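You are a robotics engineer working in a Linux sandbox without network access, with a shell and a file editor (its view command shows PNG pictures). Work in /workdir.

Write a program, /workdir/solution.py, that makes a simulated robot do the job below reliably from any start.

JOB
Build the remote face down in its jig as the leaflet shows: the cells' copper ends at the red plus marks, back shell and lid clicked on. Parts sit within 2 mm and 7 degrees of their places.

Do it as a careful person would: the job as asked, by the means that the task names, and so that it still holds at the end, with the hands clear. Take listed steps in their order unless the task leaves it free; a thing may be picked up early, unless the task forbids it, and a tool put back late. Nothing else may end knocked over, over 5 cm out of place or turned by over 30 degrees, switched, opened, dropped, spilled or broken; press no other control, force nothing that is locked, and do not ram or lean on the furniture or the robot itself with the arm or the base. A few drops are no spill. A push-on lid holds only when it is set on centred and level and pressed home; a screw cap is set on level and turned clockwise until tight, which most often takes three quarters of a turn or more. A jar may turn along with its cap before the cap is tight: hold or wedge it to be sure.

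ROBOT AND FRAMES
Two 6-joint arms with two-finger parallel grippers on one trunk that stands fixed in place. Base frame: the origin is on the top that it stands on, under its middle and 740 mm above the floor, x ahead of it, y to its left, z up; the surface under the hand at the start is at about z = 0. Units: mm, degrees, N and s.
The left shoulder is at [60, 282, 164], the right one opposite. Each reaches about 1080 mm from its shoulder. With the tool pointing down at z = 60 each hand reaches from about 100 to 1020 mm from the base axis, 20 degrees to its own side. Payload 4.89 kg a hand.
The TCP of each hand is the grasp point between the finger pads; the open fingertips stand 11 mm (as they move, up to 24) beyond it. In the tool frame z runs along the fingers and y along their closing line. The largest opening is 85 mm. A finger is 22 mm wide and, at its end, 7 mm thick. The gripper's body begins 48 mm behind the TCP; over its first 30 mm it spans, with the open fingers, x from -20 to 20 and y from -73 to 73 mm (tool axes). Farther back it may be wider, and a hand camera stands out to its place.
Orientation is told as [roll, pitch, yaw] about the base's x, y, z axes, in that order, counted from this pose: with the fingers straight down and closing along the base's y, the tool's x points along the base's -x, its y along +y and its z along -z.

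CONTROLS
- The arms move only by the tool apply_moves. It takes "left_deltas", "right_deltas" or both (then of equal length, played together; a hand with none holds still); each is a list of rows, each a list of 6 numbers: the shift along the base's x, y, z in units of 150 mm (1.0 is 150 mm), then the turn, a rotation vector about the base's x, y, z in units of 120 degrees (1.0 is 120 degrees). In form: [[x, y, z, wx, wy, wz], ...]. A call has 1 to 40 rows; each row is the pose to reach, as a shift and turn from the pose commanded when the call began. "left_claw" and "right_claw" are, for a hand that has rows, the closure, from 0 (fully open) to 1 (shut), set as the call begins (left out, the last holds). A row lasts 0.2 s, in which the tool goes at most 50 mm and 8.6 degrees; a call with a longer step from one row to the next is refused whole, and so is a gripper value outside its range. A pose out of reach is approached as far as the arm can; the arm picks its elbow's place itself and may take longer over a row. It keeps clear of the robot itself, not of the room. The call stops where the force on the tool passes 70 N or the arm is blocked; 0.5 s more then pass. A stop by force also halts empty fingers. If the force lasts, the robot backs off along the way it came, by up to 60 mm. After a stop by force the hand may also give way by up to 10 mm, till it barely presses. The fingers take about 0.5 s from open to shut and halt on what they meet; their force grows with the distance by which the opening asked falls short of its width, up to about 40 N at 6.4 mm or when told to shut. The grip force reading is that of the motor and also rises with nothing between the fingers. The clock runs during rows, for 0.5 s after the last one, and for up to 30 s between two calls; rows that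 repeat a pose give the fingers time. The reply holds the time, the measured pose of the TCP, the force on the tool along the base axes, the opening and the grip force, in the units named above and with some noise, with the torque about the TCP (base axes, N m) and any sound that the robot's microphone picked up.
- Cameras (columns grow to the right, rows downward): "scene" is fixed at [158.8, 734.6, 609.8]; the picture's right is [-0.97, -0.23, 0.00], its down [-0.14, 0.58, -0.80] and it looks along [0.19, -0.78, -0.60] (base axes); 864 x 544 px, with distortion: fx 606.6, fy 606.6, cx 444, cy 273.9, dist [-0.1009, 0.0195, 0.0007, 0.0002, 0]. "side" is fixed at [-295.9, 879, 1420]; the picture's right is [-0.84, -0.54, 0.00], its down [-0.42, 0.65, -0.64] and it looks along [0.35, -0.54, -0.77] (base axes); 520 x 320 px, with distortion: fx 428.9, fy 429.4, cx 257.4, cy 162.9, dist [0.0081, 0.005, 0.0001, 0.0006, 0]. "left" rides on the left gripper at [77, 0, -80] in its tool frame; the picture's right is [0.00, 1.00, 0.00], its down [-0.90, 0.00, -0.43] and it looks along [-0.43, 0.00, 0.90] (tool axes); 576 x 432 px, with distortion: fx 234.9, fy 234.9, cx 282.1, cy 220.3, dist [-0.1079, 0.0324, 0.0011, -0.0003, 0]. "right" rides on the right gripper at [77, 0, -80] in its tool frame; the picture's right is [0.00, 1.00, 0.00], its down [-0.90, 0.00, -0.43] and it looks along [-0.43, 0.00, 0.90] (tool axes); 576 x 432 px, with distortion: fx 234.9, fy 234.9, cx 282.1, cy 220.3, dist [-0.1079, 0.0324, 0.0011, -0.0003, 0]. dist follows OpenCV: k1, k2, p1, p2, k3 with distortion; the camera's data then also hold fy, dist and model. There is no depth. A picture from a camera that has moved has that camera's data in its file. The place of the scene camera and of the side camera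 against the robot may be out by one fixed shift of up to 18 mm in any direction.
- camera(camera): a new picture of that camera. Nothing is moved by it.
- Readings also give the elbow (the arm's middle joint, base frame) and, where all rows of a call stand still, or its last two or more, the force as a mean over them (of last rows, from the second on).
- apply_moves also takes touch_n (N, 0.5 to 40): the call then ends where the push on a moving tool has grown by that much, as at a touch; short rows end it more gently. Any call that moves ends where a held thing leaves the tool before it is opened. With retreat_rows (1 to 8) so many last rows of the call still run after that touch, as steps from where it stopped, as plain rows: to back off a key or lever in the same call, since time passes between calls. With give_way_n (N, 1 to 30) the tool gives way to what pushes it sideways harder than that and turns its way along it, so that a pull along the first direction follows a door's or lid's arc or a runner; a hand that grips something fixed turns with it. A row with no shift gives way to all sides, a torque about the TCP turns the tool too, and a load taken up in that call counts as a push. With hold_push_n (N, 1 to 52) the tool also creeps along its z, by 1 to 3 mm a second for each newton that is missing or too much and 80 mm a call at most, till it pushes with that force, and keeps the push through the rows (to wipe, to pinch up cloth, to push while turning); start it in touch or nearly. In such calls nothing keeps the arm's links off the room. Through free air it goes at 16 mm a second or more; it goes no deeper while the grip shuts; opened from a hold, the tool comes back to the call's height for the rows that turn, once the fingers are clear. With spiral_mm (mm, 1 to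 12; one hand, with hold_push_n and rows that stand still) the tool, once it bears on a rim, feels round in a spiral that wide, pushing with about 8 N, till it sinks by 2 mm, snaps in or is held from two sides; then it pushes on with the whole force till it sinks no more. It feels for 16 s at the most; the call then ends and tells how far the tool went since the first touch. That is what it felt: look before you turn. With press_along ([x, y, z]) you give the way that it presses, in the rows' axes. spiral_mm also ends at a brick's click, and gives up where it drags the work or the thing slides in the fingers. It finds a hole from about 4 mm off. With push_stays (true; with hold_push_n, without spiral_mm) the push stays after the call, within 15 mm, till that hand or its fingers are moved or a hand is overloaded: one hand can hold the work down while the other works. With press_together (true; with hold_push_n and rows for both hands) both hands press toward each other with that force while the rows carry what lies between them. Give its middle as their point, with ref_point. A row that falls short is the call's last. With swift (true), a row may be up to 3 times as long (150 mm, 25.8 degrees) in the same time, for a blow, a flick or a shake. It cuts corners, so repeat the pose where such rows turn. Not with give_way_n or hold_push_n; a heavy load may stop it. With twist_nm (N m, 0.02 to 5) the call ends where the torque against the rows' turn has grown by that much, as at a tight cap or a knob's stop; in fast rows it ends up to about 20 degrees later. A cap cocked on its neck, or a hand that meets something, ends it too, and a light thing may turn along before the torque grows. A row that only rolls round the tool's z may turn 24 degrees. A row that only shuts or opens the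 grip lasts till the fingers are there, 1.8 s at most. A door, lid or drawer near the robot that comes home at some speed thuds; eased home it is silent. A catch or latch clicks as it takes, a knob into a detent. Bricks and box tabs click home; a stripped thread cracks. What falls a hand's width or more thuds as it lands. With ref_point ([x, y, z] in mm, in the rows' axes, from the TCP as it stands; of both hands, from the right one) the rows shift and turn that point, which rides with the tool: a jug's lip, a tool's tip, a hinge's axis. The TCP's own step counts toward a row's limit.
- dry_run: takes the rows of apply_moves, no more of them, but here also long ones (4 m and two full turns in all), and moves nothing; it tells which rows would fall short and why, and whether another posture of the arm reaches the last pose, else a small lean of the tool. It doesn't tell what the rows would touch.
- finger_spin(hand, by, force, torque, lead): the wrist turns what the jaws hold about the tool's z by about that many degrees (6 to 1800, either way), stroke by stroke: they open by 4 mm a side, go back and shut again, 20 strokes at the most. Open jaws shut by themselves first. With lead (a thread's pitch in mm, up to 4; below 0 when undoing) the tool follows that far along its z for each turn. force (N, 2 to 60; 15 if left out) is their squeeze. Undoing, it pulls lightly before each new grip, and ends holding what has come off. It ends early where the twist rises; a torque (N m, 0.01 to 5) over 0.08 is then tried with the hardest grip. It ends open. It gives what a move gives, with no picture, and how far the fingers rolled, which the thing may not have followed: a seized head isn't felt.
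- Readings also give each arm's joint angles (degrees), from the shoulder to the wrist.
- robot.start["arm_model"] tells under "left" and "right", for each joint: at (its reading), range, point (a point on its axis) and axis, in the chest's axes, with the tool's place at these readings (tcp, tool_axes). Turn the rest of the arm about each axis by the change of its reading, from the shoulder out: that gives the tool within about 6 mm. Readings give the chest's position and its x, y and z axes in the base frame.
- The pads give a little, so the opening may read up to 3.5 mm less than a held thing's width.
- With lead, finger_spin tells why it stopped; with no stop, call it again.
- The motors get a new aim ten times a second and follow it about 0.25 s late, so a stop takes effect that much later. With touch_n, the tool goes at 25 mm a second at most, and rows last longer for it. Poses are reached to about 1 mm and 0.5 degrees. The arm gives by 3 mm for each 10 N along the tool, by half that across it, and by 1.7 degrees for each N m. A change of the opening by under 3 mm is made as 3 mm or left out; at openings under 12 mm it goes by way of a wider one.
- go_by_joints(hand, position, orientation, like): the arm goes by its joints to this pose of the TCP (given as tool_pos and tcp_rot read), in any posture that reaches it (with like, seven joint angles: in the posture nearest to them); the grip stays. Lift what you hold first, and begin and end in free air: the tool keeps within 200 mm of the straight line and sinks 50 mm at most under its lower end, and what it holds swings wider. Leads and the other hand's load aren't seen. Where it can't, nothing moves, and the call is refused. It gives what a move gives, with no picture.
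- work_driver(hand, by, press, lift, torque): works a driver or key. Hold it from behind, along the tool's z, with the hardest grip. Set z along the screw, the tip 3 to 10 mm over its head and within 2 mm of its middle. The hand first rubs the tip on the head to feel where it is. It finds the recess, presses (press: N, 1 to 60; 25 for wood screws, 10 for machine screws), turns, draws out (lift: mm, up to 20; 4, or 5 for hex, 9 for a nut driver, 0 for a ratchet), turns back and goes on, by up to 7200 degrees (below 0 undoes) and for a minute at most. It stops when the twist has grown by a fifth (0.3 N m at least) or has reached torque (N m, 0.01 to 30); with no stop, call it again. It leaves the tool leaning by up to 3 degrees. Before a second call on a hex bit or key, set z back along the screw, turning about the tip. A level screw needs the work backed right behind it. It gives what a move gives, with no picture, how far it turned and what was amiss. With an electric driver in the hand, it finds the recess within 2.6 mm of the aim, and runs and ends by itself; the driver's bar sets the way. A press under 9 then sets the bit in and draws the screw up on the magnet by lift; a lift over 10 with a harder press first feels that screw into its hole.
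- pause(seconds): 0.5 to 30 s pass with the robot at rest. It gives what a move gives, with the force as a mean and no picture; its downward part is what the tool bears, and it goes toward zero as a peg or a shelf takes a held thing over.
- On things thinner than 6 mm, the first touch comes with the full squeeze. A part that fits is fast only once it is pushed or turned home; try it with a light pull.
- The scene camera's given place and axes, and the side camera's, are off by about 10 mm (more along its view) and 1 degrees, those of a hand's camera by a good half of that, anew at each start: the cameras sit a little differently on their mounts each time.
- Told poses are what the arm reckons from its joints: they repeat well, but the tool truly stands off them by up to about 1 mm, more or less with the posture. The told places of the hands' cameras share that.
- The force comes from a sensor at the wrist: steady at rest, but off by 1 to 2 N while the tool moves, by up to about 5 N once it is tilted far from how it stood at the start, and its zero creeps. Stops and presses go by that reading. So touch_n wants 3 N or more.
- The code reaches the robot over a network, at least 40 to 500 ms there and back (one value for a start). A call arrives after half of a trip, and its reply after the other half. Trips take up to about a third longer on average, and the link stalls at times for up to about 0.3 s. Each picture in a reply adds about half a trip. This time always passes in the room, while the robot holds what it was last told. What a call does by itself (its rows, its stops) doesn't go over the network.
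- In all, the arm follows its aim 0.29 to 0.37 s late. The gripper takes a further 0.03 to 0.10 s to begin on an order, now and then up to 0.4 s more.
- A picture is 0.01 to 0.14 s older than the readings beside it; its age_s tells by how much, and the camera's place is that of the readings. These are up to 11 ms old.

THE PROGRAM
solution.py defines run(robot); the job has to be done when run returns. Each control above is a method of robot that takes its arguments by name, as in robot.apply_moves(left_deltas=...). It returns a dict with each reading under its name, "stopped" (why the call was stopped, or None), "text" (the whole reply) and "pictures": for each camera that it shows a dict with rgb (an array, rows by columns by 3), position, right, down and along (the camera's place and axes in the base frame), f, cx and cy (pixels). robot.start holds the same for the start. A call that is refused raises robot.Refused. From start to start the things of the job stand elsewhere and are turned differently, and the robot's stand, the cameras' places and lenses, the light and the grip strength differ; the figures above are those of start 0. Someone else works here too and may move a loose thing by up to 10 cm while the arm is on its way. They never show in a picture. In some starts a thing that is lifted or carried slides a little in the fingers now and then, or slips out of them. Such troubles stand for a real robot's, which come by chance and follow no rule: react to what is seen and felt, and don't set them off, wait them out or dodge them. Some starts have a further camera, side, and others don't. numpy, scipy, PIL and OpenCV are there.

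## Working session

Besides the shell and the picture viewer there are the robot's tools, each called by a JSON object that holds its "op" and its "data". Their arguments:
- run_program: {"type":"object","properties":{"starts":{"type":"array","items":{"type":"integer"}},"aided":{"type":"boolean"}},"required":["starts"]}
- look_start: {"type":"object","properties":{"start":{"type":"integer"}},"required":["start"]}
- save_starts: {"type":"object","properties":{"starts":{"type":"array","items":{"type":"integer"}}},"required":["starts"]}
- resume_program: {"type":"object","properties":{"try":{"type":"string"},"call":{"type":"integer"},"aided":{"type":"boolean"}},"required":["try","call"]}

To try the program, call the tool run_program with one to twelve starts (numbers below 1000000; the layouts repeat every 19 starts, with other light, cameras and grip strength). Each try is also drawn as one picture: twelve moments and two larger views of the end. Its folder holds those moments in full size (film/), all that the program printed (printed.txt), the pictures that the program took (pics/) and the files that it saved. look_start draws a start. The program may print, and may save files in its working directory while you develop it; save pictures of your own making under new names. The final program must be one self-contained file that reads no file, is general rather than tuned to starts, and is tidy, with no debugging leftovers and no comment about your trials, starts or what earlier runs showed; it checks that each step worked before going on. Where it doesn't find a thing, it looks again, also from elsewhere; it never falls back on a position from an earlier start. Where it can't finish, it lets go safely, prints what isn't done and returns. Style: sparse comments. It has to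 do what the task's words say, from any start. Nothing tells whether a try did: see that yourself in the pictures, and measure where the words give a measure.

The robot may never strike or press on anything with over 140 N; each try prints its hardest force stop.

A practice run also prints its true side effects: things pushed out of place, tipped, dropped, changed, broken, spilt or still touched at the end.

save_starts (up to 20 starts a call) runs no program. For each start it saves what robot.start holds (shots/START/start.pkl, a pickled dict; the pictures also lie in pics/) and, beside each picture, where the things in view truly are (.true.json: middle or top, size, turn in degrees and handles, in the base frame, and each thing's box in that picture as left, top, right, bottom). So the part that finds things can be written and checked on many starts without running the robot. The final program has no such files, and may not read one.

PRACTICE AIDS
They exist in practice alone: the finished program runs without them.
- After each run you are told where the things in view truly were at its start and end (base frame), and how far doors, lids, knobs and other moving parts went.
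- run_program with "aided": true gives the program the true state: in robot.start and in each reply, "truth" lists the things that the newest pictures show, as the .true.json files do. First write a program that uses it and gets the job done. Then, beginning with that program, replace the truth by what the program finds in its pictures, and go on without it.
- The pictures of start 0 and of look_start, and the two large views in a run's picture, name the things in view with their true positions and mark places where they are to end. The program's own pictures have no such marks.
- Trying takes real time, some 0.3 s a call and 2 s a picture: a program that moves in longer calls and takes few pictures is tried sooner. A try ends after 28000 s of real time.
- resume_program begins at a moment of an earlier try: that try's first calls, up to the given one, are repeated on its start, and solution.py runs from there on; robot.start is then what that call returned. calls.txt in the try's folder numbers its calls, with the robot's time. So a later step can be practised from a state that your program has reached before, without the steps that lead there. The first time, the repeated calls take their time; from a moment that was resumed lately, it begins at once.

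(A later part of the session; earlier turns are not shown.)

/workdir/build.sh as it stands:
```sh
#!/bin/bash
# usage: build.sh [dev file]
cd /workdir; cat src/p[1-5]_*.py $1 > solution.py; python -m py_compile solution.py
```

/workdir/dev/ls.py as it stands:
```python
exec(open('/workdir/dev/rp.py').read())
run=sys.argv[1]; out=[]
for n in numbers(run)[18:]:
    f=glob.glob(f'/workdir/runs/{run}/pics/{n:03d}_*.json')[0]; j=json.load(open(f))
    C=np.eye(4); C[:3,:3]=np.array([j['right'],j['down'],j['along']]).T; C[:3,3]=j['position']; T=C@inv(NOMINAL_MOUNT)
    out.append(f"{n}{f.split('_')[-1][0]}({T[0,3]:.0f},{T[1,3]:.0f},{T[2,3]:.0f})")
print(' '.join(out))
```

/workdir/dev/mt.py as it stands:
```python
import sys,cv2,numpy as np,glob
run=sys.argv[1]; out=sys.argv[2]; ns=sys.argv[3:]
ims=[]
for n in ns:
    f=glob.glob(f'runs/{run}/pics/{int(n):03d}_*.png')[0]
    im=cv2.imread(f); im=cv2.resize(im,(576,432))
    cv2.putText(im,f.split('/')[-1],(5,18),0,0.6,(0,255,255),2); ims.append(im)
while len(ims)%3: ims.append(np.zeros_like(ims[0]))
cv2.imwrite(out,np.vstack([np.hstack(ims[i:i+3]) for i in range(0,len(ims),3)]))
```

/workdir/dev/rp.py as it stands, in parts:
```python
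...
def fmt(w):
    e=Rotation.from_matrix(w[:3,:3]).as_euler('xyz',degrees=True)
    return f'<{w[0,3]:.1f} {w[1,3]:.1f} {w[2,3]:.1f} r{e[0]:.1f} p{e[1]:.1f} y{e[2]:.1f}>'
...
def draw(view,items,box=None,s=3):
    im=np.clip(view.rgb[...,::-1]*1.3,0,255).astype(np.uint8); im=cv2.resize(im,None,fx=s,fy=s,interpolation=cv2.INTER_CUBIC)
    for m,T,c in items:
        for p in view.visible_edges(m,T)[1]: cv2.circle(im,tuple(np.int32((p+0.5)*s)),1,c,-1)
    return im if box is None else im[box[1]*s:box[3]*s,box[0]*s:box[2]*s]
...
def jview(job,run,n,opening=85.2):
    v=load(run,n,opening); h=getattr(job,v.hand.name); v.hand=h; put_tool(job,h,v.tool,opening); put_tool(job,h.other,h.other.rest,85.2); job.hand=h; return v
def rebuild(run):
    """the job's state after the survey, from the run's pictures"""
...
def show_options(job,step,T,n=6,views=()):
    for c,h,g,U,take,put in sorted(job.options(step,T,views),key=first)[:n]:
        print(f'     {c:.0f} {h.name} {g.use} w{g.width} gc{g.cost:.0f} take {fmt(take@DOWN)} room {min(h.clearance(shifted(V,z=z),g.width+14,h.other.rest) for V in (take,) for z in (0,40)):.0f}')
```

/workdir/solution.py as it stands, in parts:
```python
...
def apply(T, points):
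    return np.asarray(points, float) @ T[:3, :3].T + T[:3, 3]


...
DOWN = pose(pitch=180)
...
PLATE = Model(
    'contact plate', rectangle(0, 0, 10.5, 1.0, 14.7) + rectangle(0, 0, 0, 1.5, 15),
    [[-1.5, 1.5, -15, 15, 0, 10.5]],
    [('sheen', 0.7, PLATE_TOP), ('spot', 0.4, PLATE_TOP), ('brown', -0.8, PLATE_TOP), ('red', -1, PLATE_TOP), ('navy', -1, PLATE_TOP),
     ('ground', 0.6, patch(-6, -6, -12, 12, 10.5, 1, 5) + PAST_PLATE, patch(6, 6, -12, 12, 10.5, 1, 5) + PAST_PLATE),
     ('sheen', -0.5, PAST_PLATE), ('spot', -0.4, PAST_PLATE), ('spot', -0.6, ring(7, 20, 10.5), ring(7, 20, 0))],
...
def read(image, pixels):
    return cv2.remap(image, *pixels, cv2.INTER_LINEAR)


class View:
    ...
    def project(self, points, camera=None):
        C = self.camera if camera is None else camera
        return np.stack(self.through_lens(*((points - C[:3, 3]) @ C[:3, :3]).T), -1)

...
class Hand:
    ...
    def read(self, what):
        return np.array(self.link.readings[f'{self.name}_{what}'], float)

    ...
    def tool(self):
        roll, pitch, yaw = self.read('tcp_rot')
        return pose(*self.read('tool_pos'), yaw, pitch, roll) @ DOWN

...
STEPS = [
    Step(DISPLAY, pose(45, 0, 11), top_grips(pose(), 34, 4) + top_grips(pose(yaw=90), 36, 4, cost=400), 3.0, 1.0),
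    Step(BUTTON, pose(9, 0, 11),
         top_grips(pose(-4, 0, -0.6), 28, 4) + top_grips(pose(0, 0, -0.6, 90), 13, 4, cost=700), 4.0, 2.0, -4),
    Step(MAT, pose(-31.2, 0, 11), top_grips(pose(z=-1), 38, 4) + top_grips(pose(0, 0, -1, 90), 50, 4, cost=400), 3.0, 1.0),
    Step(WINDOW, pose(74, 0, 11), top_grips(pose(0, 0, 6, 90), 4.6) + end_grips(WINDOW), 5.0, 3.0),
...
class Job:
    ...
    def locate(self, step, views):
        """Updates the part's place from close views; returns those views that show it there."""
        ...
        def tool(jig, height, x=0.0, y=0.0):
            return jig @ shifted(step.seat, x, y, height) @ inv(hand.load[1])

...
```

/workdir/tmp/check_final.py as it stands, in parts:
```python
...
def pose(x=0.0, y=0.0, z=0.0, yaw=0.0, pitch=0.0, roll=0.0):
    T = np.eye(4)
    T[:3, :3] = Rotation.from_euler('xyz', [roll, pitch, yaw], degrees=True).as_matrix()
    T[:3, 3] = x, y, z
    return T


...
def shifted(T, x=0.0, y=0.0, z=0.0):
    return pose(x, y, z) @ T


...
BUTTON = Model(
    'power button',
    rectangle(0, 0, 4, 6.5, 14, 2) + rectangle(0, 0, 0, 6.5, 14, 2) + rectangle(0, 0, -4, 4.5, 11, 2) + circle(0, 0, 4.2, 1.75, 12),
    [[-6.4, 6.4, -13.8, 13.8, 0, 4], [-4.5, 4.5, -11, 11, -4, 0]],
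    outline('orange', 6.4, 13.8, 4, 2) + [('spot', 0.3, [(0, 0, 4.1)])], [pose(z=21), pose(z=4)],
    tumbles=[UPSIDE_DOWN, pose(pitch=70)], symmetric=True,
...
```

View /workdir/tmp/m.png

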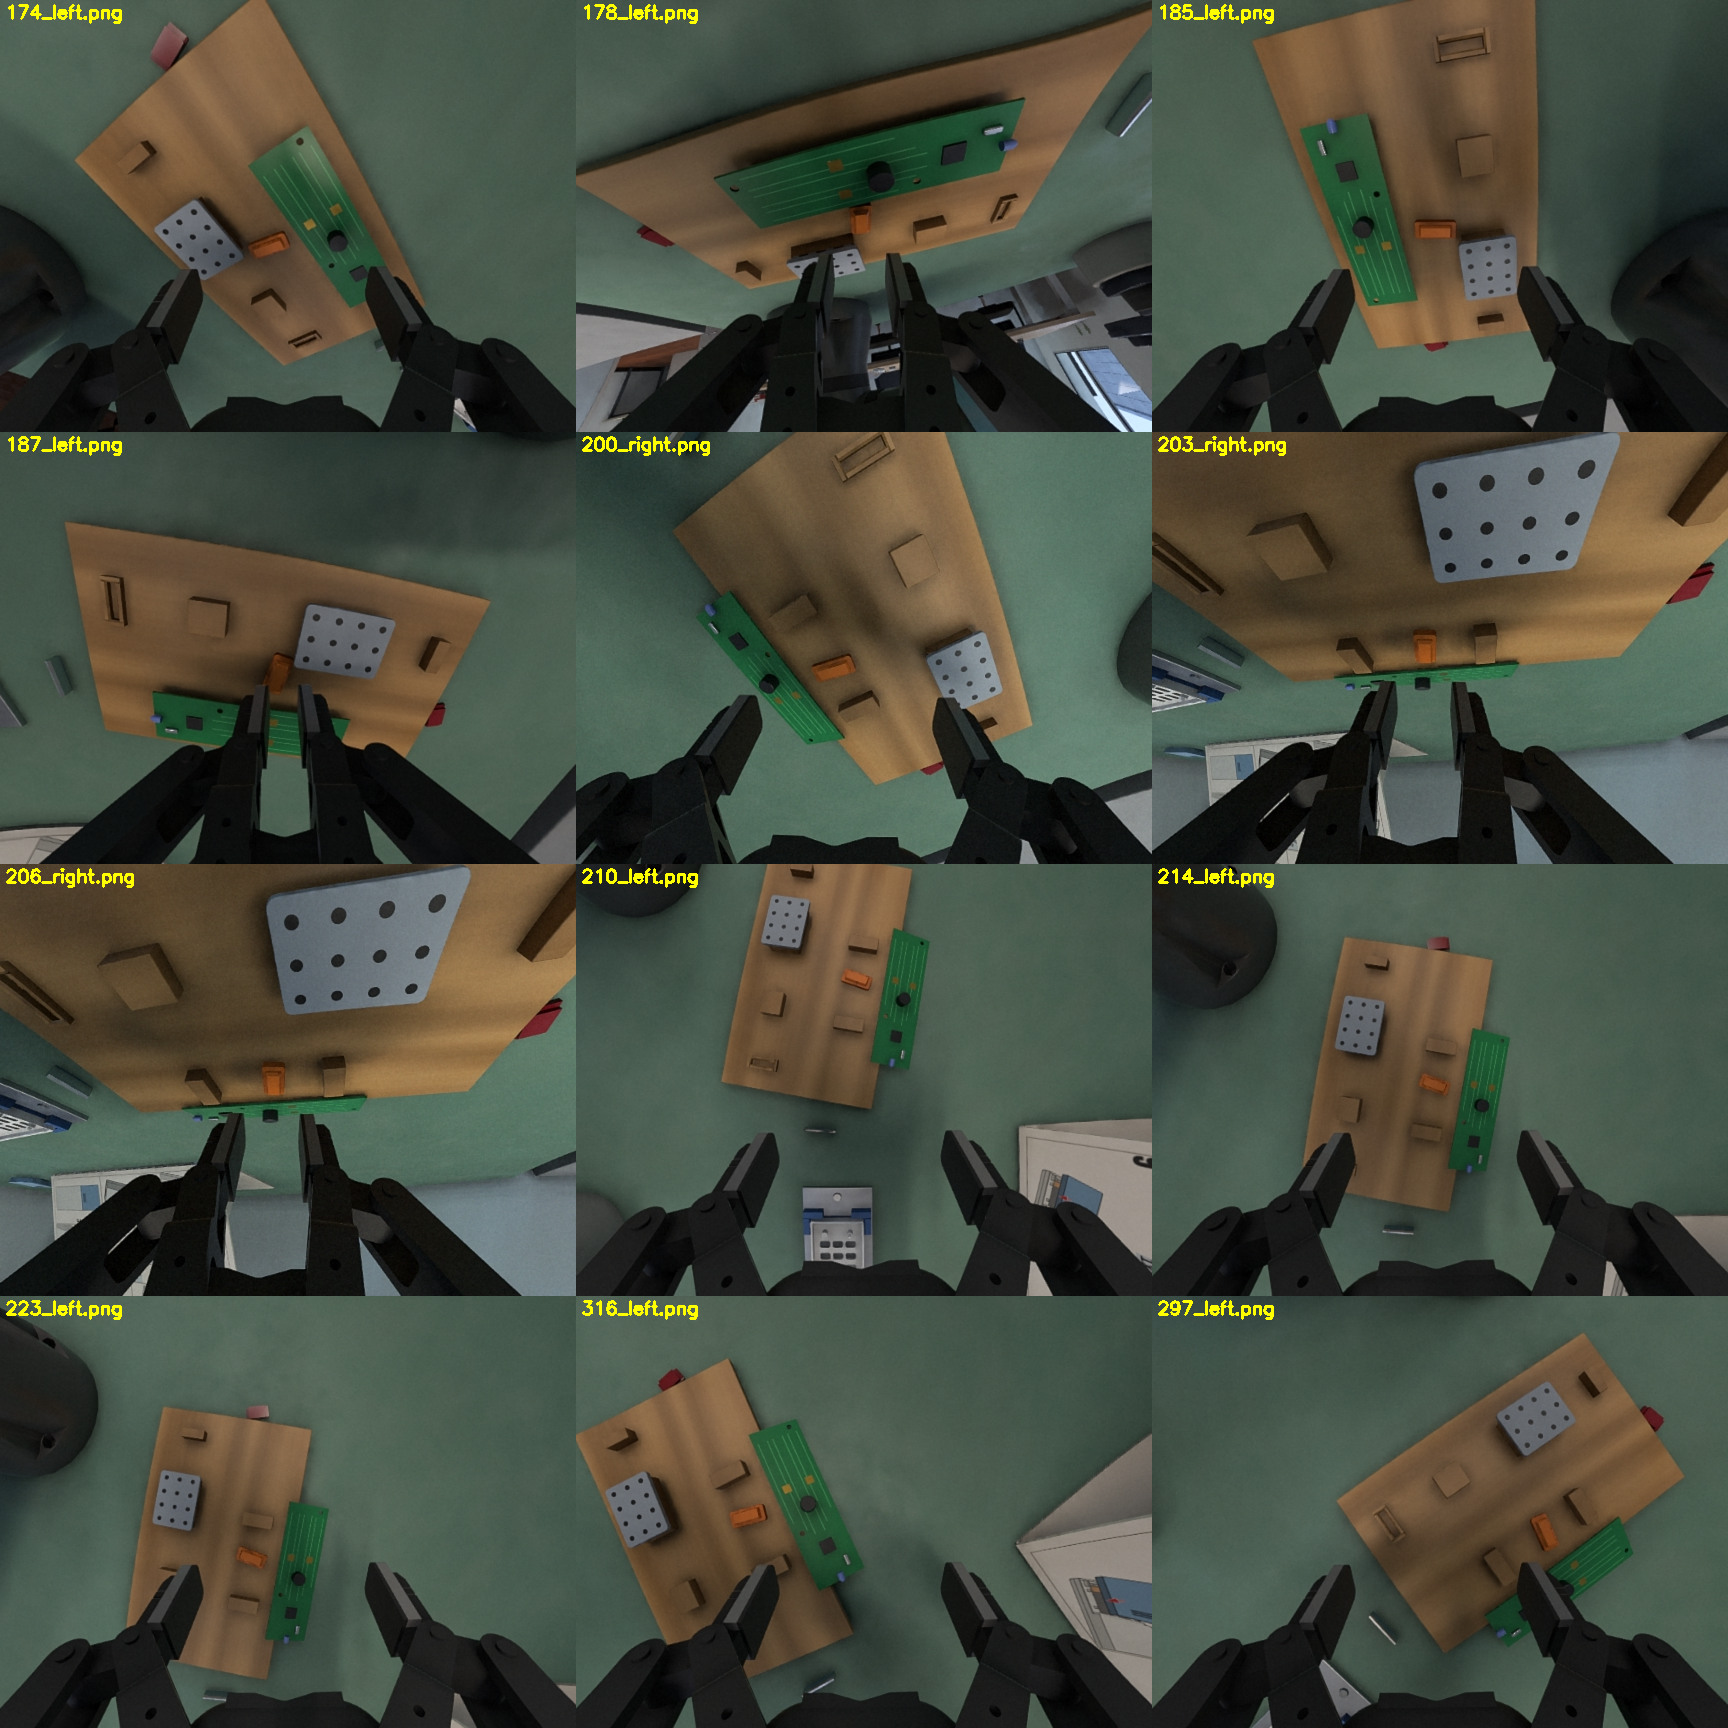

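```bash
cd /workdir; python dev/ls.py 043_start7618; cat dev/y6.py | head -60; cat dev/rs.sh
```

```text
70l(245,213,71) 73l(245,214,59) 79l(246,214,58) 82l(230,-39,46) 93l(229,-40,71) 99r(192,352,72) 102r(192,353,61) 107r(194,350,62) 110r(228,-1,46) 121r(228,-0,72) 125r(217,288,71) 128r(217,288,59) 133r(217,287,60) 136r(228,36,46) 147r(228,36,71) 151r(349,178,71) 153r(350,178,61) 159r(348,177,65) 161r(228,-69,54) 174r(228,-69,72) 178r(304,270,71) 180r(304,270,61) 186r(304,269,62) 188r(228,3,55) 199r(228,3,72) 203r(343,-210,71) 206r(343,-210,61) 211r(344,-210,65) 214r(228,1,55) 229r(228,1,71) 233r(256,-114,72) 235r(255,-113,62) 239r(252,-108,62) 251l(254,-108,71) 254l(257,-119,61) 257l(251,-109,67) 261l(304,-259,114) 264l(305,-159,114) 267l(335,-40,114) 270l(335,110,114) 273l(335,259,114) 276l(335,400,114) 279l(337,360,234) 284r(329,33,120) 287r(328,-117,121) 290r(329,-266,121) 293r(328,-408,120) 296r(330,-368,241) 299r(252,65,80) 303r(253,-60,81) 306r(252,-185,80) 309r(252,-310,80) 312r(253,-435,80) 315r(350,66,81) 318r(350,-58,80) 321r(350,-183,81) 324r(350,-308,80) 328r(529,-302,81) 331r(529,-426,80) 336r(265,-117,71) 341l(228,-240,71) 346r(299,-95,121) 349r(298,-195,120) 352r(329,33,120) 355r(329,-117,121) 358r(328,-267,120) 361r(329,-407,121) 364r(329,-367,240) 369l(335,-40,114) 372l(335,110,115) 375l(335,260,114) 378l(335,400,114) 381l(336,360,234) 384l(262,-66,74) 387l(262,60,75) 390l(261,184,74) 393l(261,309,74) 396l(262,434,74) 399l(262,559,74) 403l(351,-75,74) 406l(351,50,74) 409l(351,174,74) 412l(351,299,75) 416l(535,545,73) 420r(253,65,80) 424r(253,-61,81) 427r(252,-185,80) 430r(253,-310,80) 433r(252,-435,81) 436r(350,67,80) 439r(350,-58,80) 442r(350,-183,81) 445r(350,-309,81) 449r(528,-301,80) 452r(529,-426,81) 458r(329,33,120) 461r(329,-117,121) 464r(328,-267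,121) 467r(329,-407,120) 470r(328,-367,240) 474l(335,-40,115) 477l(336,109,115) 480l(335,259,114) 484l(335,400,113) 487l(336,359,234) 490l(262,-66,74) 493l(262,59,74) 496l(262,183,74) 499l(261,309,74) 502l(262,433,74) 505l(262,560,75) 508l(351,-75,75) 511l(352,49,74) 514l(351,174,74) 517l(352,299,75) 521l(535,545,74) 526r(253,65,80) 529r(252,-60,81) 532r(253,-185,81) 535r(252,-309,80) 538r(252,-436,81) 541r(350,67,80) 544r(350,-58,80) 547r(351,-183,81) 550r(350,-308,80) 554r(529,-302,81) 557r(528,-427,80) 562r(258,-106,72) 565r(258,-106,60) 568r(299,24,120) 571r(298,-77,120) 574r(329,34,120) 577r(329,-117,120) 580r(329,-267,121) 583r(329,-407,121) 586r(329,-367,240) 591l(335,-40,115) 594l(334,109,114) 597l(336,260,115) 600l(334,400,113) 603l(337,360,234) 606l(262,-66,74) 609l(262,59,74) 612l(262,184,74) 615l(262,309,74) 618l(262,434,74) 621l(262,559,74) 624l(351,-76,74) 627l(351,50,74) 630l(351,175,74) 633l(351,299,74) 637l(535,545,74) 642r(253,65,81) 645r(252,-61,81) 648r(252,-185,80) 651r(252,-310,80) 654r(252,-435,81) 657r(350,67,80) 660r(350,-59,80) 663r(350,-183,81) 666r(349,-309,81) 670r(529,-301,80) 673r(529,-427,81) 679l(265,-107,71) 682l(252,-115,66) 685l(304,-254,114) 688l(306,-154,114) 692l(271,-114,70) 695l(304,-245,114) 698l(305,-146,114) 702l(269,-114,71) 706l(305,-244,115) 709l(305,-143,114) 712l(335,-40,114) 715l(335,109,114) 718l(335,260,114) 721l(335,400,115) 724l(336,360,234) 728r(329,34,121) 731r(329,-117,121) 734r(329,-267,120) 737r(328,-406,120) 740r(329,-368,241) 743r(252,65,80) 746r(253,-61,80) 750r(252,-185,80) 753r(252,-310,81) 756r(253,-436,81) 759r(350,67,80) 762r(350,-58,80) 765r(350,-184,81) 768r(350,-308,80) 772r(529,-302,81) 775r(528,-427,80) 779l(262,-66,74) 782l(261,60,74) 785l(262,184,75) 788l(261,309,74) 791l(262,435,74) 794l(262,559,75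) 798l(352,-76,74) 801l(351,49,74) 804l(351,175,74) 807l(351,299,75) 811l(535,545,74)
exec(open('/workdir/dev/rp.py').read())
import time
run='040_start5718'; _n=note; note=lambda *a:None; job=rebuild(run); note=_n; job.placed=STEPS[:6]; st=STEPS[6]
for s in job.placed: job.places.pop(s,None)
vs=[]
for n,o in ((245,85.2),(249,19)):
    v=jview(job,run,n,o); vs=job.locate(st,vs+[v])
def park(job,step,n,o):
    v=jview(job,run,n,o); h=job.hand; seat=shifted(job.jig[h]@step.seat,z=15)
    h.grip=min(step.grips,key=lambda g:min(turn_between(seat@s@g.tool,h.tool) for s in step.model.symmetries)); h.load=(step.model,inv(h.tool)@seat)
    t=time.time(); P=job.parking_poses(h); print(len(P),time.time()-t)
    for T in P[:3]: print('  ',fmt(T@h.load[1]),fmt(T@DOWN),round(h.clearance(T)),h.route(h.raised(T)) is not None)
park(job,st,265,2.8)
run='040_start5713'; note=lambda *a:None; job=rebuild(run); note=_n; job.placed=STEPS[:4]; print(fmt(job.room.leaflet))
park(job,STEPS[4],198,12)
run='040_start5716'; job=rebuild(run); job.placed=STEPS[:6]
for s in job.placed: job.places.pop(s,None)
vs=[]
for n in (242,253):
    v=jview(job,run,n); vs=job.locate(st,vs+[v]); show_options(job,st,job.places[st],2,vs)
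for ns,G in (((361,364),pose(282,-440,6,0,90)),((460,463),pose(300,-455,1.5,0,90)),((525,532),pose(301,-477,1.5,-3,90))):
    job.places[st]=G; vs=[]
    for n,o in zip(ns,(85.2,46 if ns[0]<500 else 16)):
        v=jview(job,run,n,o); vs=job.locate(st,vs+[v])
    show_options(job,st,job.places[st],6,vs)
#!/bin/bash
# rs.sh RUN CALL PLACED HAND [extra python file]
cd /workdir; ./build.sh dev/aid.py
python - "$@" >> solution.py <<'P'
import sys,pickle
run,call,placed,hand=sys.argv[1:5]
R=pickle.load(open(f'/workdir/tmp/state_{run}.pkl','rb')); R.update(call=int(call),placed=int(placed),hand=hand)
R['places']={k:v for k,v in R['places'].items() if k>=int(placed)}
print('RESUME =',R)
P
[ -n "$5" ] && cat $5 >> solution.py; python -m py_compile solution.py
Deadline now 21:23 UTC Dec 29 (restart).
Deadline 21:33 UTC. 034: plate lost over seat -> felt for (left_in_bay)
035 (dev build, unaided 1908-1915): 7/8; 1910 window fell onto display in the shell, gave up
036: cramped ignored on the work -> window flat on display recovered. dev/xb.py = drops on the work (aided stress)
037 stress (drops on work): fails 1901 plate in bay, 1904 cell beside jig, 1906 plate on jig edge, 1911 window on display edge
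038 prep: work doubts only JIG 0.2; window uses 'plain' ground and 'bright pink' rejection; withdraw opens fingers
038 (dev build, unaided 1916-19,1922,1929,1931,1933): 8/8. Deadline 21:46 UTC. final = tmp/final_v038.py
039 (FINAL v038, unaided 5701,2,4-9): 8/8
```

```bash
cd /workdir; python dev/mt.py 043_start7618 tmp/m.png 233 235 239 251 254 257 264 336 562 565 679 682; sed -n 222,250p runs/043_start7618/calls.txt | tr '\n' ';'
```

```text
222 392.2 s dry_run;223 394.0 s apply_moves;224 394.1 s camera;225 395.6 s dry_run;226 399.2 s apply_moves;227 399.3 s camera;228 399.5 s dry_run;229 401.1 s apply_moves;230 401.2 s camera;231 404.4 s dry_run;232 406.2 s apply_moves;233 406.3 s camera;234 406.5 s dry_run;235 408.3 s apply_moves;236 408.4 s camera;237 408.6 s dry_run;238 410.4 s apply_moves;239 410.4 s camera;240 410.6 s dry_run;241 412.4 s apply_moves;242 412.5 s camera;243 412.7 s dry_run;244 414.4 s apply_moves;245 414.5 s camera;246 421.4 s apply_moves;247 421.5 s dry_run;248 425.9 s apply_moves;249 426.0 s camera;250 426.2 s dry_run;
```

View /workdir/tmp/m.png

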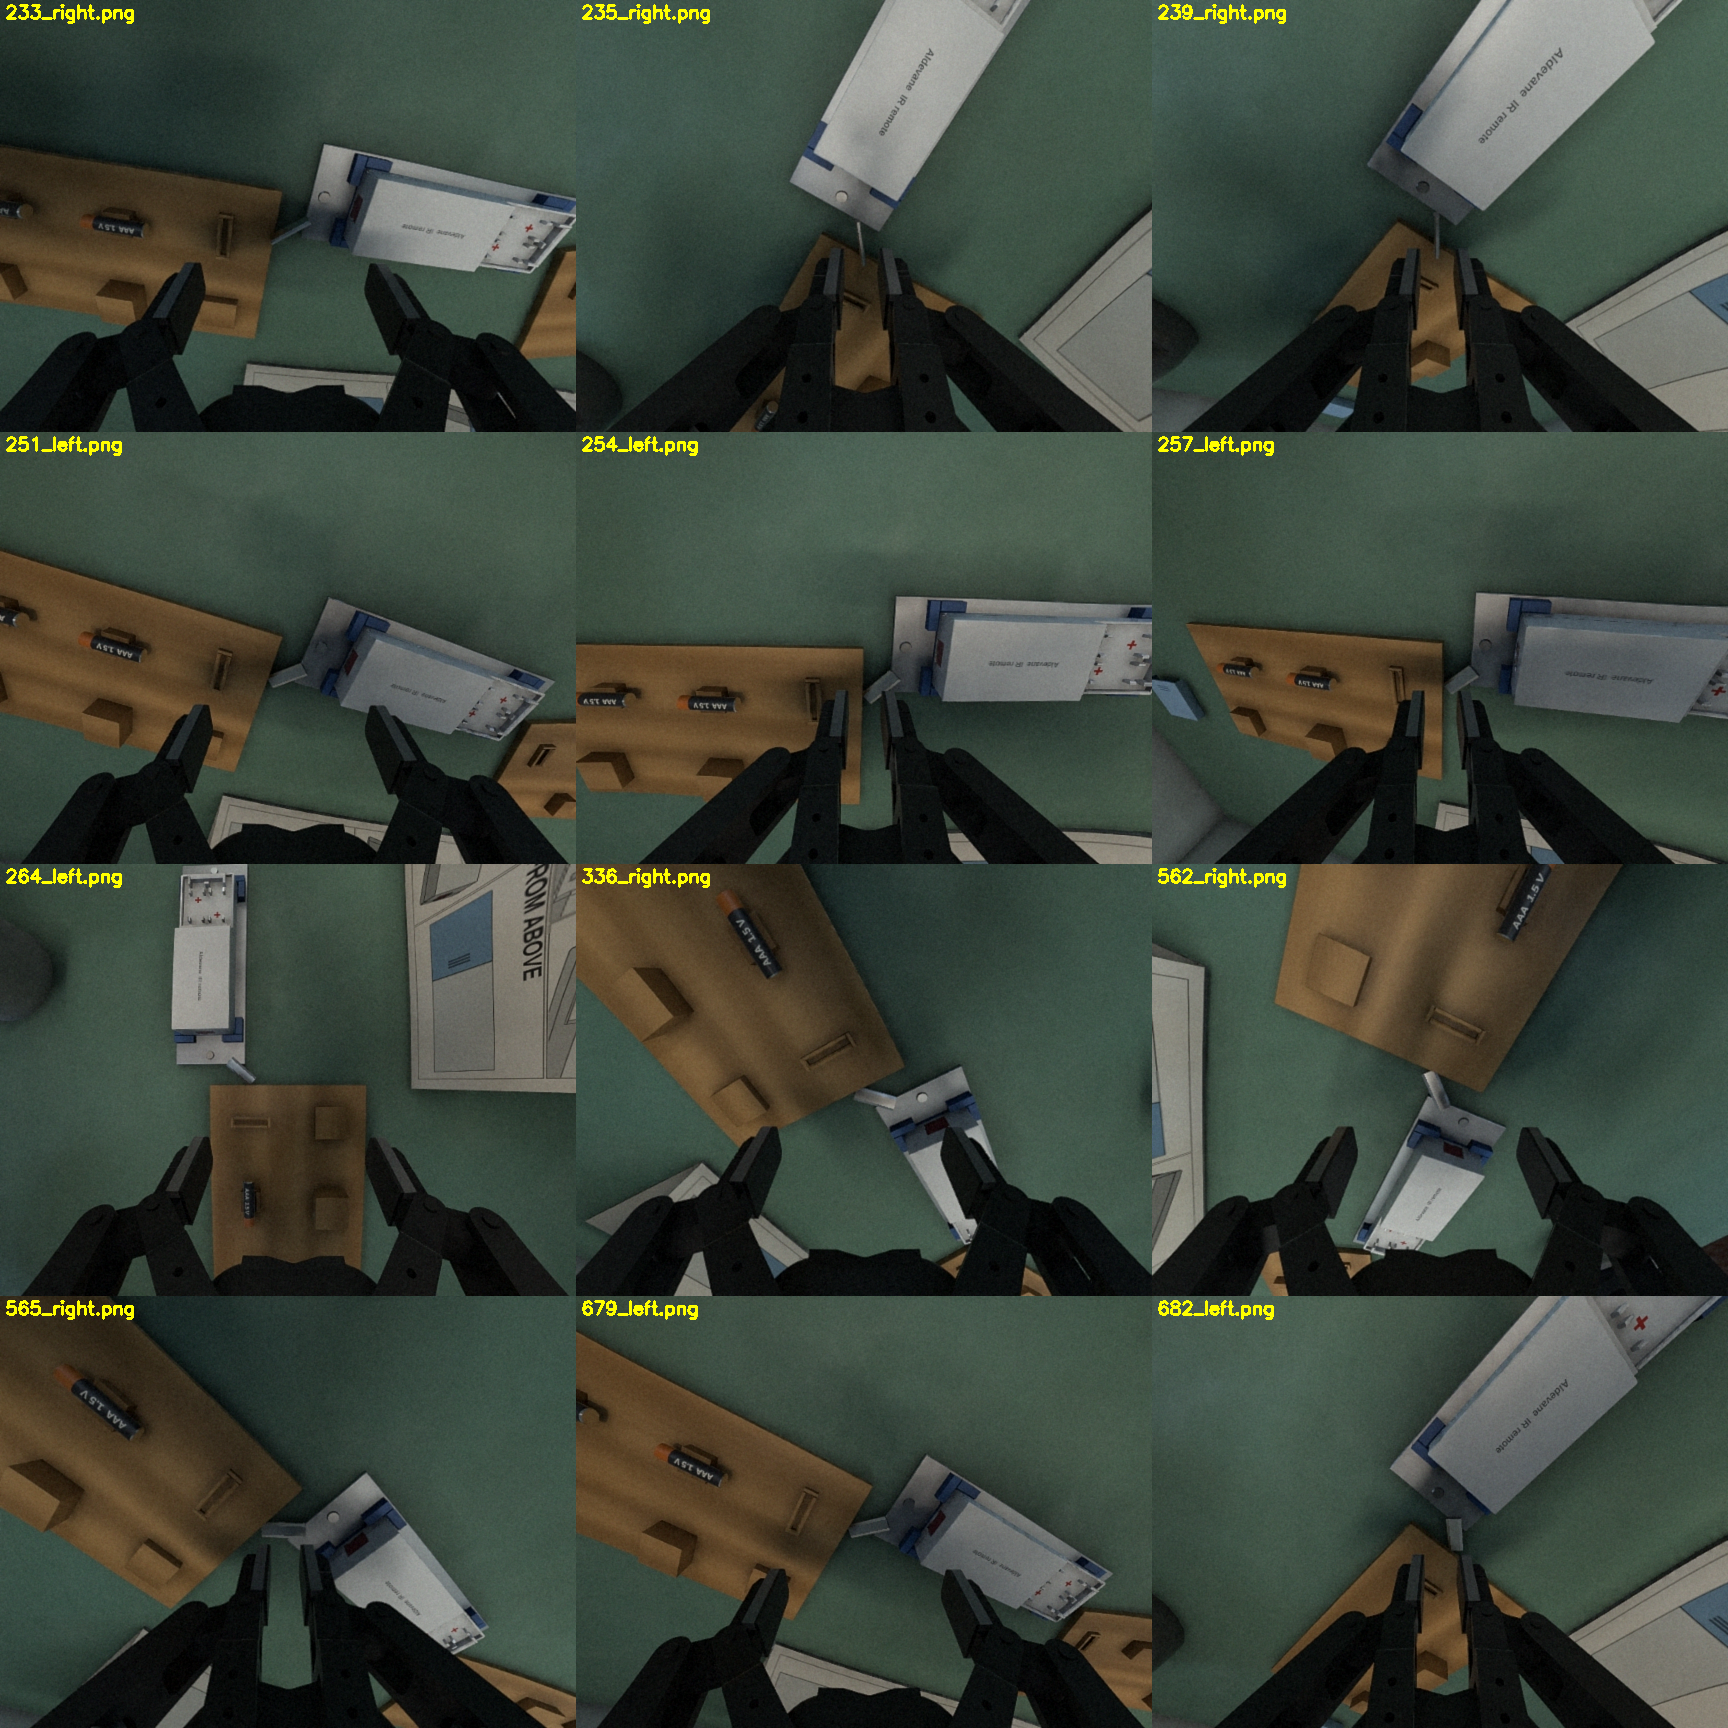

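```bash
cd /workdir
cp solution.py tmp/final_v043.py; cp -r src tmp/src_v043
cat > dev/z1.py <<'E'
exec(open('/workdir/dev/rp.py').read())
run='043_start7618'; _n=note; note=lambda *a:None; job=rebuild(run); note=_n; job.placed=STEPS[:6]; st=STEPS[6]
for s in job.placed: job.places.pop(s,None)
print(fmt(job.places[st]), fmt(job.jig[job.right]))
vs=[]; ims=[]
for n,o in ((233,85.2),(235,19),(239,19)):
    v=jview(job,run,n,o); vs=job.locate(st,vs+[v]); T=job.places[st]; print(n,fmt(T),apply(T,PLATE.middle)); show_options(job,st,T,3,vs)
    print('tool',fmt(v.tool@DOWN))
    c=v.project(apply(T,PLATE.middle)[None])[0].astype(int)
    ims.append(draw(v,[(PLATE,T,(0,0,255))],(c[0]-45,c[1]-45,c[0]+45,c[1]+45),6))
cv2.imwrite('tmp/m.png',np.hstack(ims))
E
python dev/z1.py; sed -n 183,216p runs/043_start7618/calls.txt | tr '\n' ';'
```

```text
right [10, 12, 15, 18, 22, 25, 28, 32, 35] 0.8094596345954242
left [40, 43, 45, 48, 52, 55, 58, 62, 65] 0.793836687401761
<254.4 -110.9 6.3 r-7.0 p-0.1 y38.3> <227.9 5.3 0.4 r-0.1 p0.0 y-90.2>
   seen 1.24 <256.7 -111.0 3.9 r-7.3 p1.2 y37.5>
   part <254.5 -110.0 6.3 r7.0 p0.1 y44.8> 1
233 <254.5 -110.0 6.3 r7.0 p0.1 y44.8> [ 254.92 -110.46   11.52]
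     224 right put w3 gc0 take <257.0 -112.5 35.0 r-0.1 p7.0 y-45.2> room 79
     318 right put w3 gc0 take <257.0 -112.5 35.0 r0.1 p-7.0 y134.8> room 60
     345 left put w3 gc0 take <257.0 -112.5 35.0 r-0.1 p7.0 y-45.2> room 79
tool <255.9 -113.7 71.6 r0.2 p-0.0 y9.7>
   seen 1.29 <254.7 -111.2 4.3 r-1.2 p1.4 y38.0>
   joint 1.32 1.33
   part <254.4 -110.2 6.6 r-7.0 p0.2 y37.9> 2
235 <254.4 -110.2 6.6 r-7.0 p0.2 y37.9> [ 254.01 -109.7    11.76]
     255 right put w3 gc0 take <252.3 -107.4 35.3 r-0.2 p-7.0 y-52.1> room 60
     314 right put w3 gc0 take <252.3 -107.4 35.3 r0.2 p7.0 y127.9> room 79
     353 left put w3 gc0 take <252.3 -107.4 35.3 r-0.2 p-7.0 y-52.1> room 60
tool <255.4 -112.7 61.7 r-0.1 p6.9 y-59.9>
   seen 1.45 <256.7 -112.3 5.4 r-21.3 p-1.3 y39.2>
   joint 1.44 1.53
   part <255.3 -111.0 6.4 r-6.9 p0.1 y38.3> 3
239 <255.3 -111.0 6.4 r-6.9 p0.1 y38.3> [ 254.88 -110.54   11.64]
     254 right put w3 gc0 take <253.1 -108.3 35.1 r-0.1 p-6.9 y-51.7> room 60
     314 right put w3 gc0 take <253.1 -108.3 35.1 r0.1 p6.9 y128.3> room 79
     352 left put w3 gc0 take <253.1 -108.3 35.1 r-0.1 p-6.9 y-51.7> room 60
tool <252.3 -107.6 61.7 r-0.3 p-7.0 y-52.4>
183 317.2 s apply_moves;184 317.3 s camera;185 318.8 s apply_moves;186 320.4 s apply_moves;187 321.8 s apply_moves;188 323.6 s apply_moves;189 325.2 s apply_moves;190 326.8 s apply_moves;191 328.1 s apply_moves;192 329.3 s apply_moves;193 331.2 s apply_moves;194 332.4 s apply_moves;195 335.1 s apply_moves;196 336.3 s apply_moves;197 337.5 s apply_moves;198 337.6 s camera;199 339.0 s dry_run;200 339.2 s dry_run;201 342.4 s apply_moves;202 342.5 s camera;203 347.8 s apply_moves;204 347.9 s camera;205 353.2 s dry_run;206 354.9 s apply_moves;207 355.1 s camera;208 360.7 s apply_moves;209 363.5 s apply_moves;210 364.9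 s apply_moves;211 366.5 s apply_moves;212 367.7 s apply_moves;213 368.6 s apply_moves;214 375.8 s apply_moves;215 375.9 s dry_run;216 376.1 s dry_run;
```

```bash
cd /workdir; cat > dev/z2.py <<'E'
exec(open('/workdir/dev/rp.py').read())
run='043_start7609'; _n=note; note=lambda *a:None; job=rebuild(run); note=_n; job.placed=STEPS[:1]; st=STEPS[1]
for s in job.placed: job.places.pop(s,None)
for s,T in job.places.items(): print(s.model.name,fmt(T))
job.places[st]=pose(255,259,4,-100); job.disturbed=True
job.find=lambda *a: print('FIND')
vs=[]; ims=[]
for n,o in ((137,85.2),(140,44),(144,29),(147,44),(156,85.2),(159,44),(162,29),(174,85.2),(178,29),(185,85.2),(187,16),(200,85.2),(203,29),(206,29)):
    if o>80: vs=[]
    if n==200: job.places[st]=shifted(T,40,-15)
    T=job.places[st]
    v=jview(job,run,n,o); vs=job.locate(st,vs+[v]); T=job.places.setdefault(st,T); job.misses=[]; print(n,fmt(T),apply(T,BUTTON.middle)); show_options(job,st,T,2,vs)
    c=v.project(apply(T,BUTTON.middle)[None])[0].astype(int)
    ims.append(draw(v,[(BUTTON,T,(0,255,255))],(c[0]-40,c[1]-40,c[0]+40,c[1]+40),4))
ims.append(ims[0]*0)
cv2.imwrite('tmp/m2.png',np.vstack([np.hstack(ims[i:i+5]) for i in (0,5,10)]))
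E
python dev/z2.py
```

```text
right [10, 13, 15, 18, 22, 25, 28, 32, 35] 0.8250264325219586
left [40, 43, 45, 48, 52, 55, 58, 62, 65] 0.8138967379649776
back shell <308.6 -268.3 12.8 r0.1 p0.0 y-69.0>
circuit board <299.8 256.6 16.9 r0.1 p0.2 y-100.5>
battery lid <503.9 -424.1 3.8 r-0.2 p0.2 y-21.5>
key mat <234.0 313.5 19.9 r-0.3 p0.1 y79.5>
cell <276.2 -398.7 19.2 r-0.0 p-0.0 y-68.3>
cell <247.1 -318.8 20.4 r-0.0 p0.0 y-69.5>
power button <245.8 377.9 18.7 r0.3 p-0.8 y79.8>
red window <306.0 398.0 3.9 r2.9 p10.3 y96.1>
contact plate <262.4 116.6 -0.2 r0.0 p-0.1 y86.5>
   seen 1.43 <260.9 275.8 12.0 r-3.9 p-4.7 y68.4>
   part <257.8 279.3 4.1 r0.1 p-0.0 y70.4> 1
137 <257.8 279.3 4.1 r0.1 p-0.0 y70.4> [257.76 279.26   4.08]
     96 right put w28 gc0 take <259.1 283.0 27.5 r0.1 p-0.0 y70.4> room 57
     388 left put w28 gc0 take <259.1 283.0 27.5 r-0.1 p0.0 y-109.6> room 34
   seen 1.55 <259.5 278.7 6.8 r3.2 p0.9 y70.7>
   joint 1.57 1.47
   part <259.2 277.8 12.3 r-179.7 p-7.4 y-110.6> 2
140 <259.2 277.8 12.3 r-179.7 p-7.4 y-110.6> [259.25 277.75  12.31]
     553 right turn over w12.8 gc0 take <272.4 275.8 33.9 r8.5 p-29.5 y155.2> room 18
     566 right turn over w12.8 gc0 take <272.4 275.8 33.9 r8.5 p-29.5 y155.2> room 18
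   seen 1.67 <255.2 279.0 11.5 r-178.0 p-2.5 y-110.5>
   joint 1.43 1.52
   part <258.9 277.6 13.8 r-180.0 p-0.1 y-110.1> 3
144 <258.9 277.6 13.8 r-180.0 p-0.1 y-110.1> [258.95 277.58  13.79]
     574 right turn over w12.8 gc0 take <271.2 273.1 35.5 r0.1 p-30.0 y159.9> room 20
     574 right turn over w12.8 gc0 take <271.2 273.1 35.5 r0.1 p-30.0 y159.9> room 20
   seen 1.56 <259.7 279.3 9.6 r179.7 p-0.7 y-109.9>
   joint 1.43 1.42
   part <258.7 277.7 13.2 r-174.7 p-1.7 y-111.7> 4
147 <258.7 277.7 13.2 r-174.7 p-1.7 y-111.7> [258.69 277.75  13.19]
     557 right turn over w12.8 gc0 take <269.2 274.3 36.0 r1.8 p-24.7 y157.6> room 30
     561 right turn over w12.8 gc0 take <269.2 274.3 36.0 r1.8 p-24.7 y157.6> room 30
   seen 1.64 <259.0 278.0 12.2 r-178.2 p-6.2 y-109.6>
   part <255.2 281.1 4.0 r180.0 p-0.0 y-110.8> 1
156 <255.2 281.1 4.0 r180.0 p-0.0 y-110.8> [255.22 281.13   3.99]
     676 right turn over w12.8 gc0 take <267.5 276.5 25.7 r0.0 p-30.0 y159.1> room 10
     676 right turn over w12.8 gc0 take <267.5 276.5 25.7 r0.0 p-30.0 y159.1> room 10
   seen 1.65 <259.7 279.4 9.4 r179.6 p-2.2 y-110.1>
   joint 1.56 1.50
   part <259.1 277.9 11.9 r179.6 p-6.8 y-110.0> 2
159 <259.1 277.9 11.9 r179.6 p-6.8 y-110.0> [259.11 277.95  11.93]
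     556 right turn over w12.8 gc0 take <272.4 275.8 33.4 r7.9 p-30.2 y156.0> room 16
     566 right turn over w12.8 gc0 take <272.4 275.8 33.4 r7.9 p-30.2 y156.0> room 16
   seen 1.50 <254.4 279.7 11.5 r178.8 p-7.2 y-109.0>
   joint 1.41 1.36
   part <259.2 277.7 8.6 r0.1 p0.0 y69.9> 3
162 <259.2 277.7 8.6 r0.1 p0.0 y69.9> [259.19 277.73   8.6 ]
     96 right put w28 gc0 take <260.6 281.5 32.0 r0.1 p0.0 y69.9> room 59
     389 left put w28 gc0 take <260.6 281.5 32.0 r-0.1 p-0.0 y-110.1> room 39
   seen 1.39 <259.3 277.0 6.8 r-1.1 p10.5 y69.2>
   part <257.8 275.5 3.9 r-0.0 p-0.1 y69.3> 1
174 <257.8 275.5 3.9 r-0.0 p-0.1 y69.3> [257.83 275.55   3.94]
     190 left put w28 gc0 take <259.2 279.3 27.4 r0.0 p0.1 y-110.7> room 35
     253 left put w28 gc0 take <259.2 279.3 27.4 r-0.0 p-0.1 y69.3> room 35
   seen 0.81 <218.0 235.4 1.7 r-4.5 p-4.4 y161.6>
   joint 1.37 0.64
   part <258.6 277.0 11.6 r-180.0 p-0.0 y-109.4> 2
178 <258.6 277.0 11.6 r-180.0 p-0.0 y-109.4> [258.65 276.98  11.61]
     775 right turn over w12.8 gc0 take <271.0 272.6 33.3 r0.0 p-30.0 y160.6> room 18
     775 right turn over w12.8 gc0 take <271.0 272.6 33.3 r0.0 p-30.0 y160.6> room 18
   seen 1.66 <259.8 278.2 10.6 r178.1 p-0.6 y-109.6>
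   part <259.7 278.0 10.8 r178.6 p-3.2 y-109.8> 1
185 <259.7 278.0 10.8 r178.6 p-3.2 y-109.8> [259.69 278.03  10.84]
     714 left turn over w12.8 gc0 take <272.9 274.6 32.2 r3.8 p-31.3 y158.3> room 14
     716 left turn over w12.8 gc0 take <272.9 274.6 32.2 r3.8 p-31.3 y158.3> room 14
   seen 1.55 <259.6 276.9 12.0 r178.6 p3.2 y-111.0>
   joint 1.51 1.43
   part <259.4 277.1 12.9 r180.0 p-0.0 y-110.8> 2
187 <259.4 277.1 12.9 r180.0 p-0.0 y-110.8> [259.38 277.1   12.88]
     773 right turn over w12.8 gc0 take <271.6 272.5 34.6 r0.0 p-30.0 y159.2> room 19
     773 right turn over w12.8 gc0 take <271.6 272.5 34.6 r0.0 p-30.0 y159.2> room 19
   seen 0.81 <302.1 262.1 8.8 r179.1 p-1.9 y-110.1>
   part <303.9 263.8 4.1 r-180.0 p-0.0 y-111.3> 1
200 <303.9 263.8 4.1 r-180.0 p-0.0 y-111.3> [303.87 263.83   4.09]
     644 right turn over w12.8 gc0 take <291.7 268.6 25.8 r-0.0 p-30.0 y-21.3> room 10
     644 right turn over w12.8 gc0 take <291.7 268.6 25.8 r-0.0 p-30.0 y-21.3> room 10
   seen 0.80 <304.9 259.6 11.7 r-178.9 p-1.4 y-109.5>
FIND
203 <303.9 263.8 4.1 r-180.0 p-0.0 y-111.3> [303.87 263.83   4.09]
     644 right turn over w12.8 gc0 take <291.7 268.6 25.8 r-0.0 p-30.0 y-21.3> room 10
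     644 right turn over w12.8 gc0 take <291.7 268.6 25.8 r-0.0 p-30.0 y-21.3> room 10
   seen 0.71 <305.0 259.1 12.3 r178.8 p-5.3 y-110.9>
FIND
206 <303.9 263.8 4.1 r-180.0 p-0.0 y-111.3> [303.87 263.83   4.09]
     644 right turn over w12.8 gc0 take <291.7 268.6 25.8 r-0.0 p-30.0 y-21.3> room 10
     644 right turn over w12.8 gc0 take <291.7 268.6 25.8 r-0.0 p-30.0 y-21.3> room 10
```

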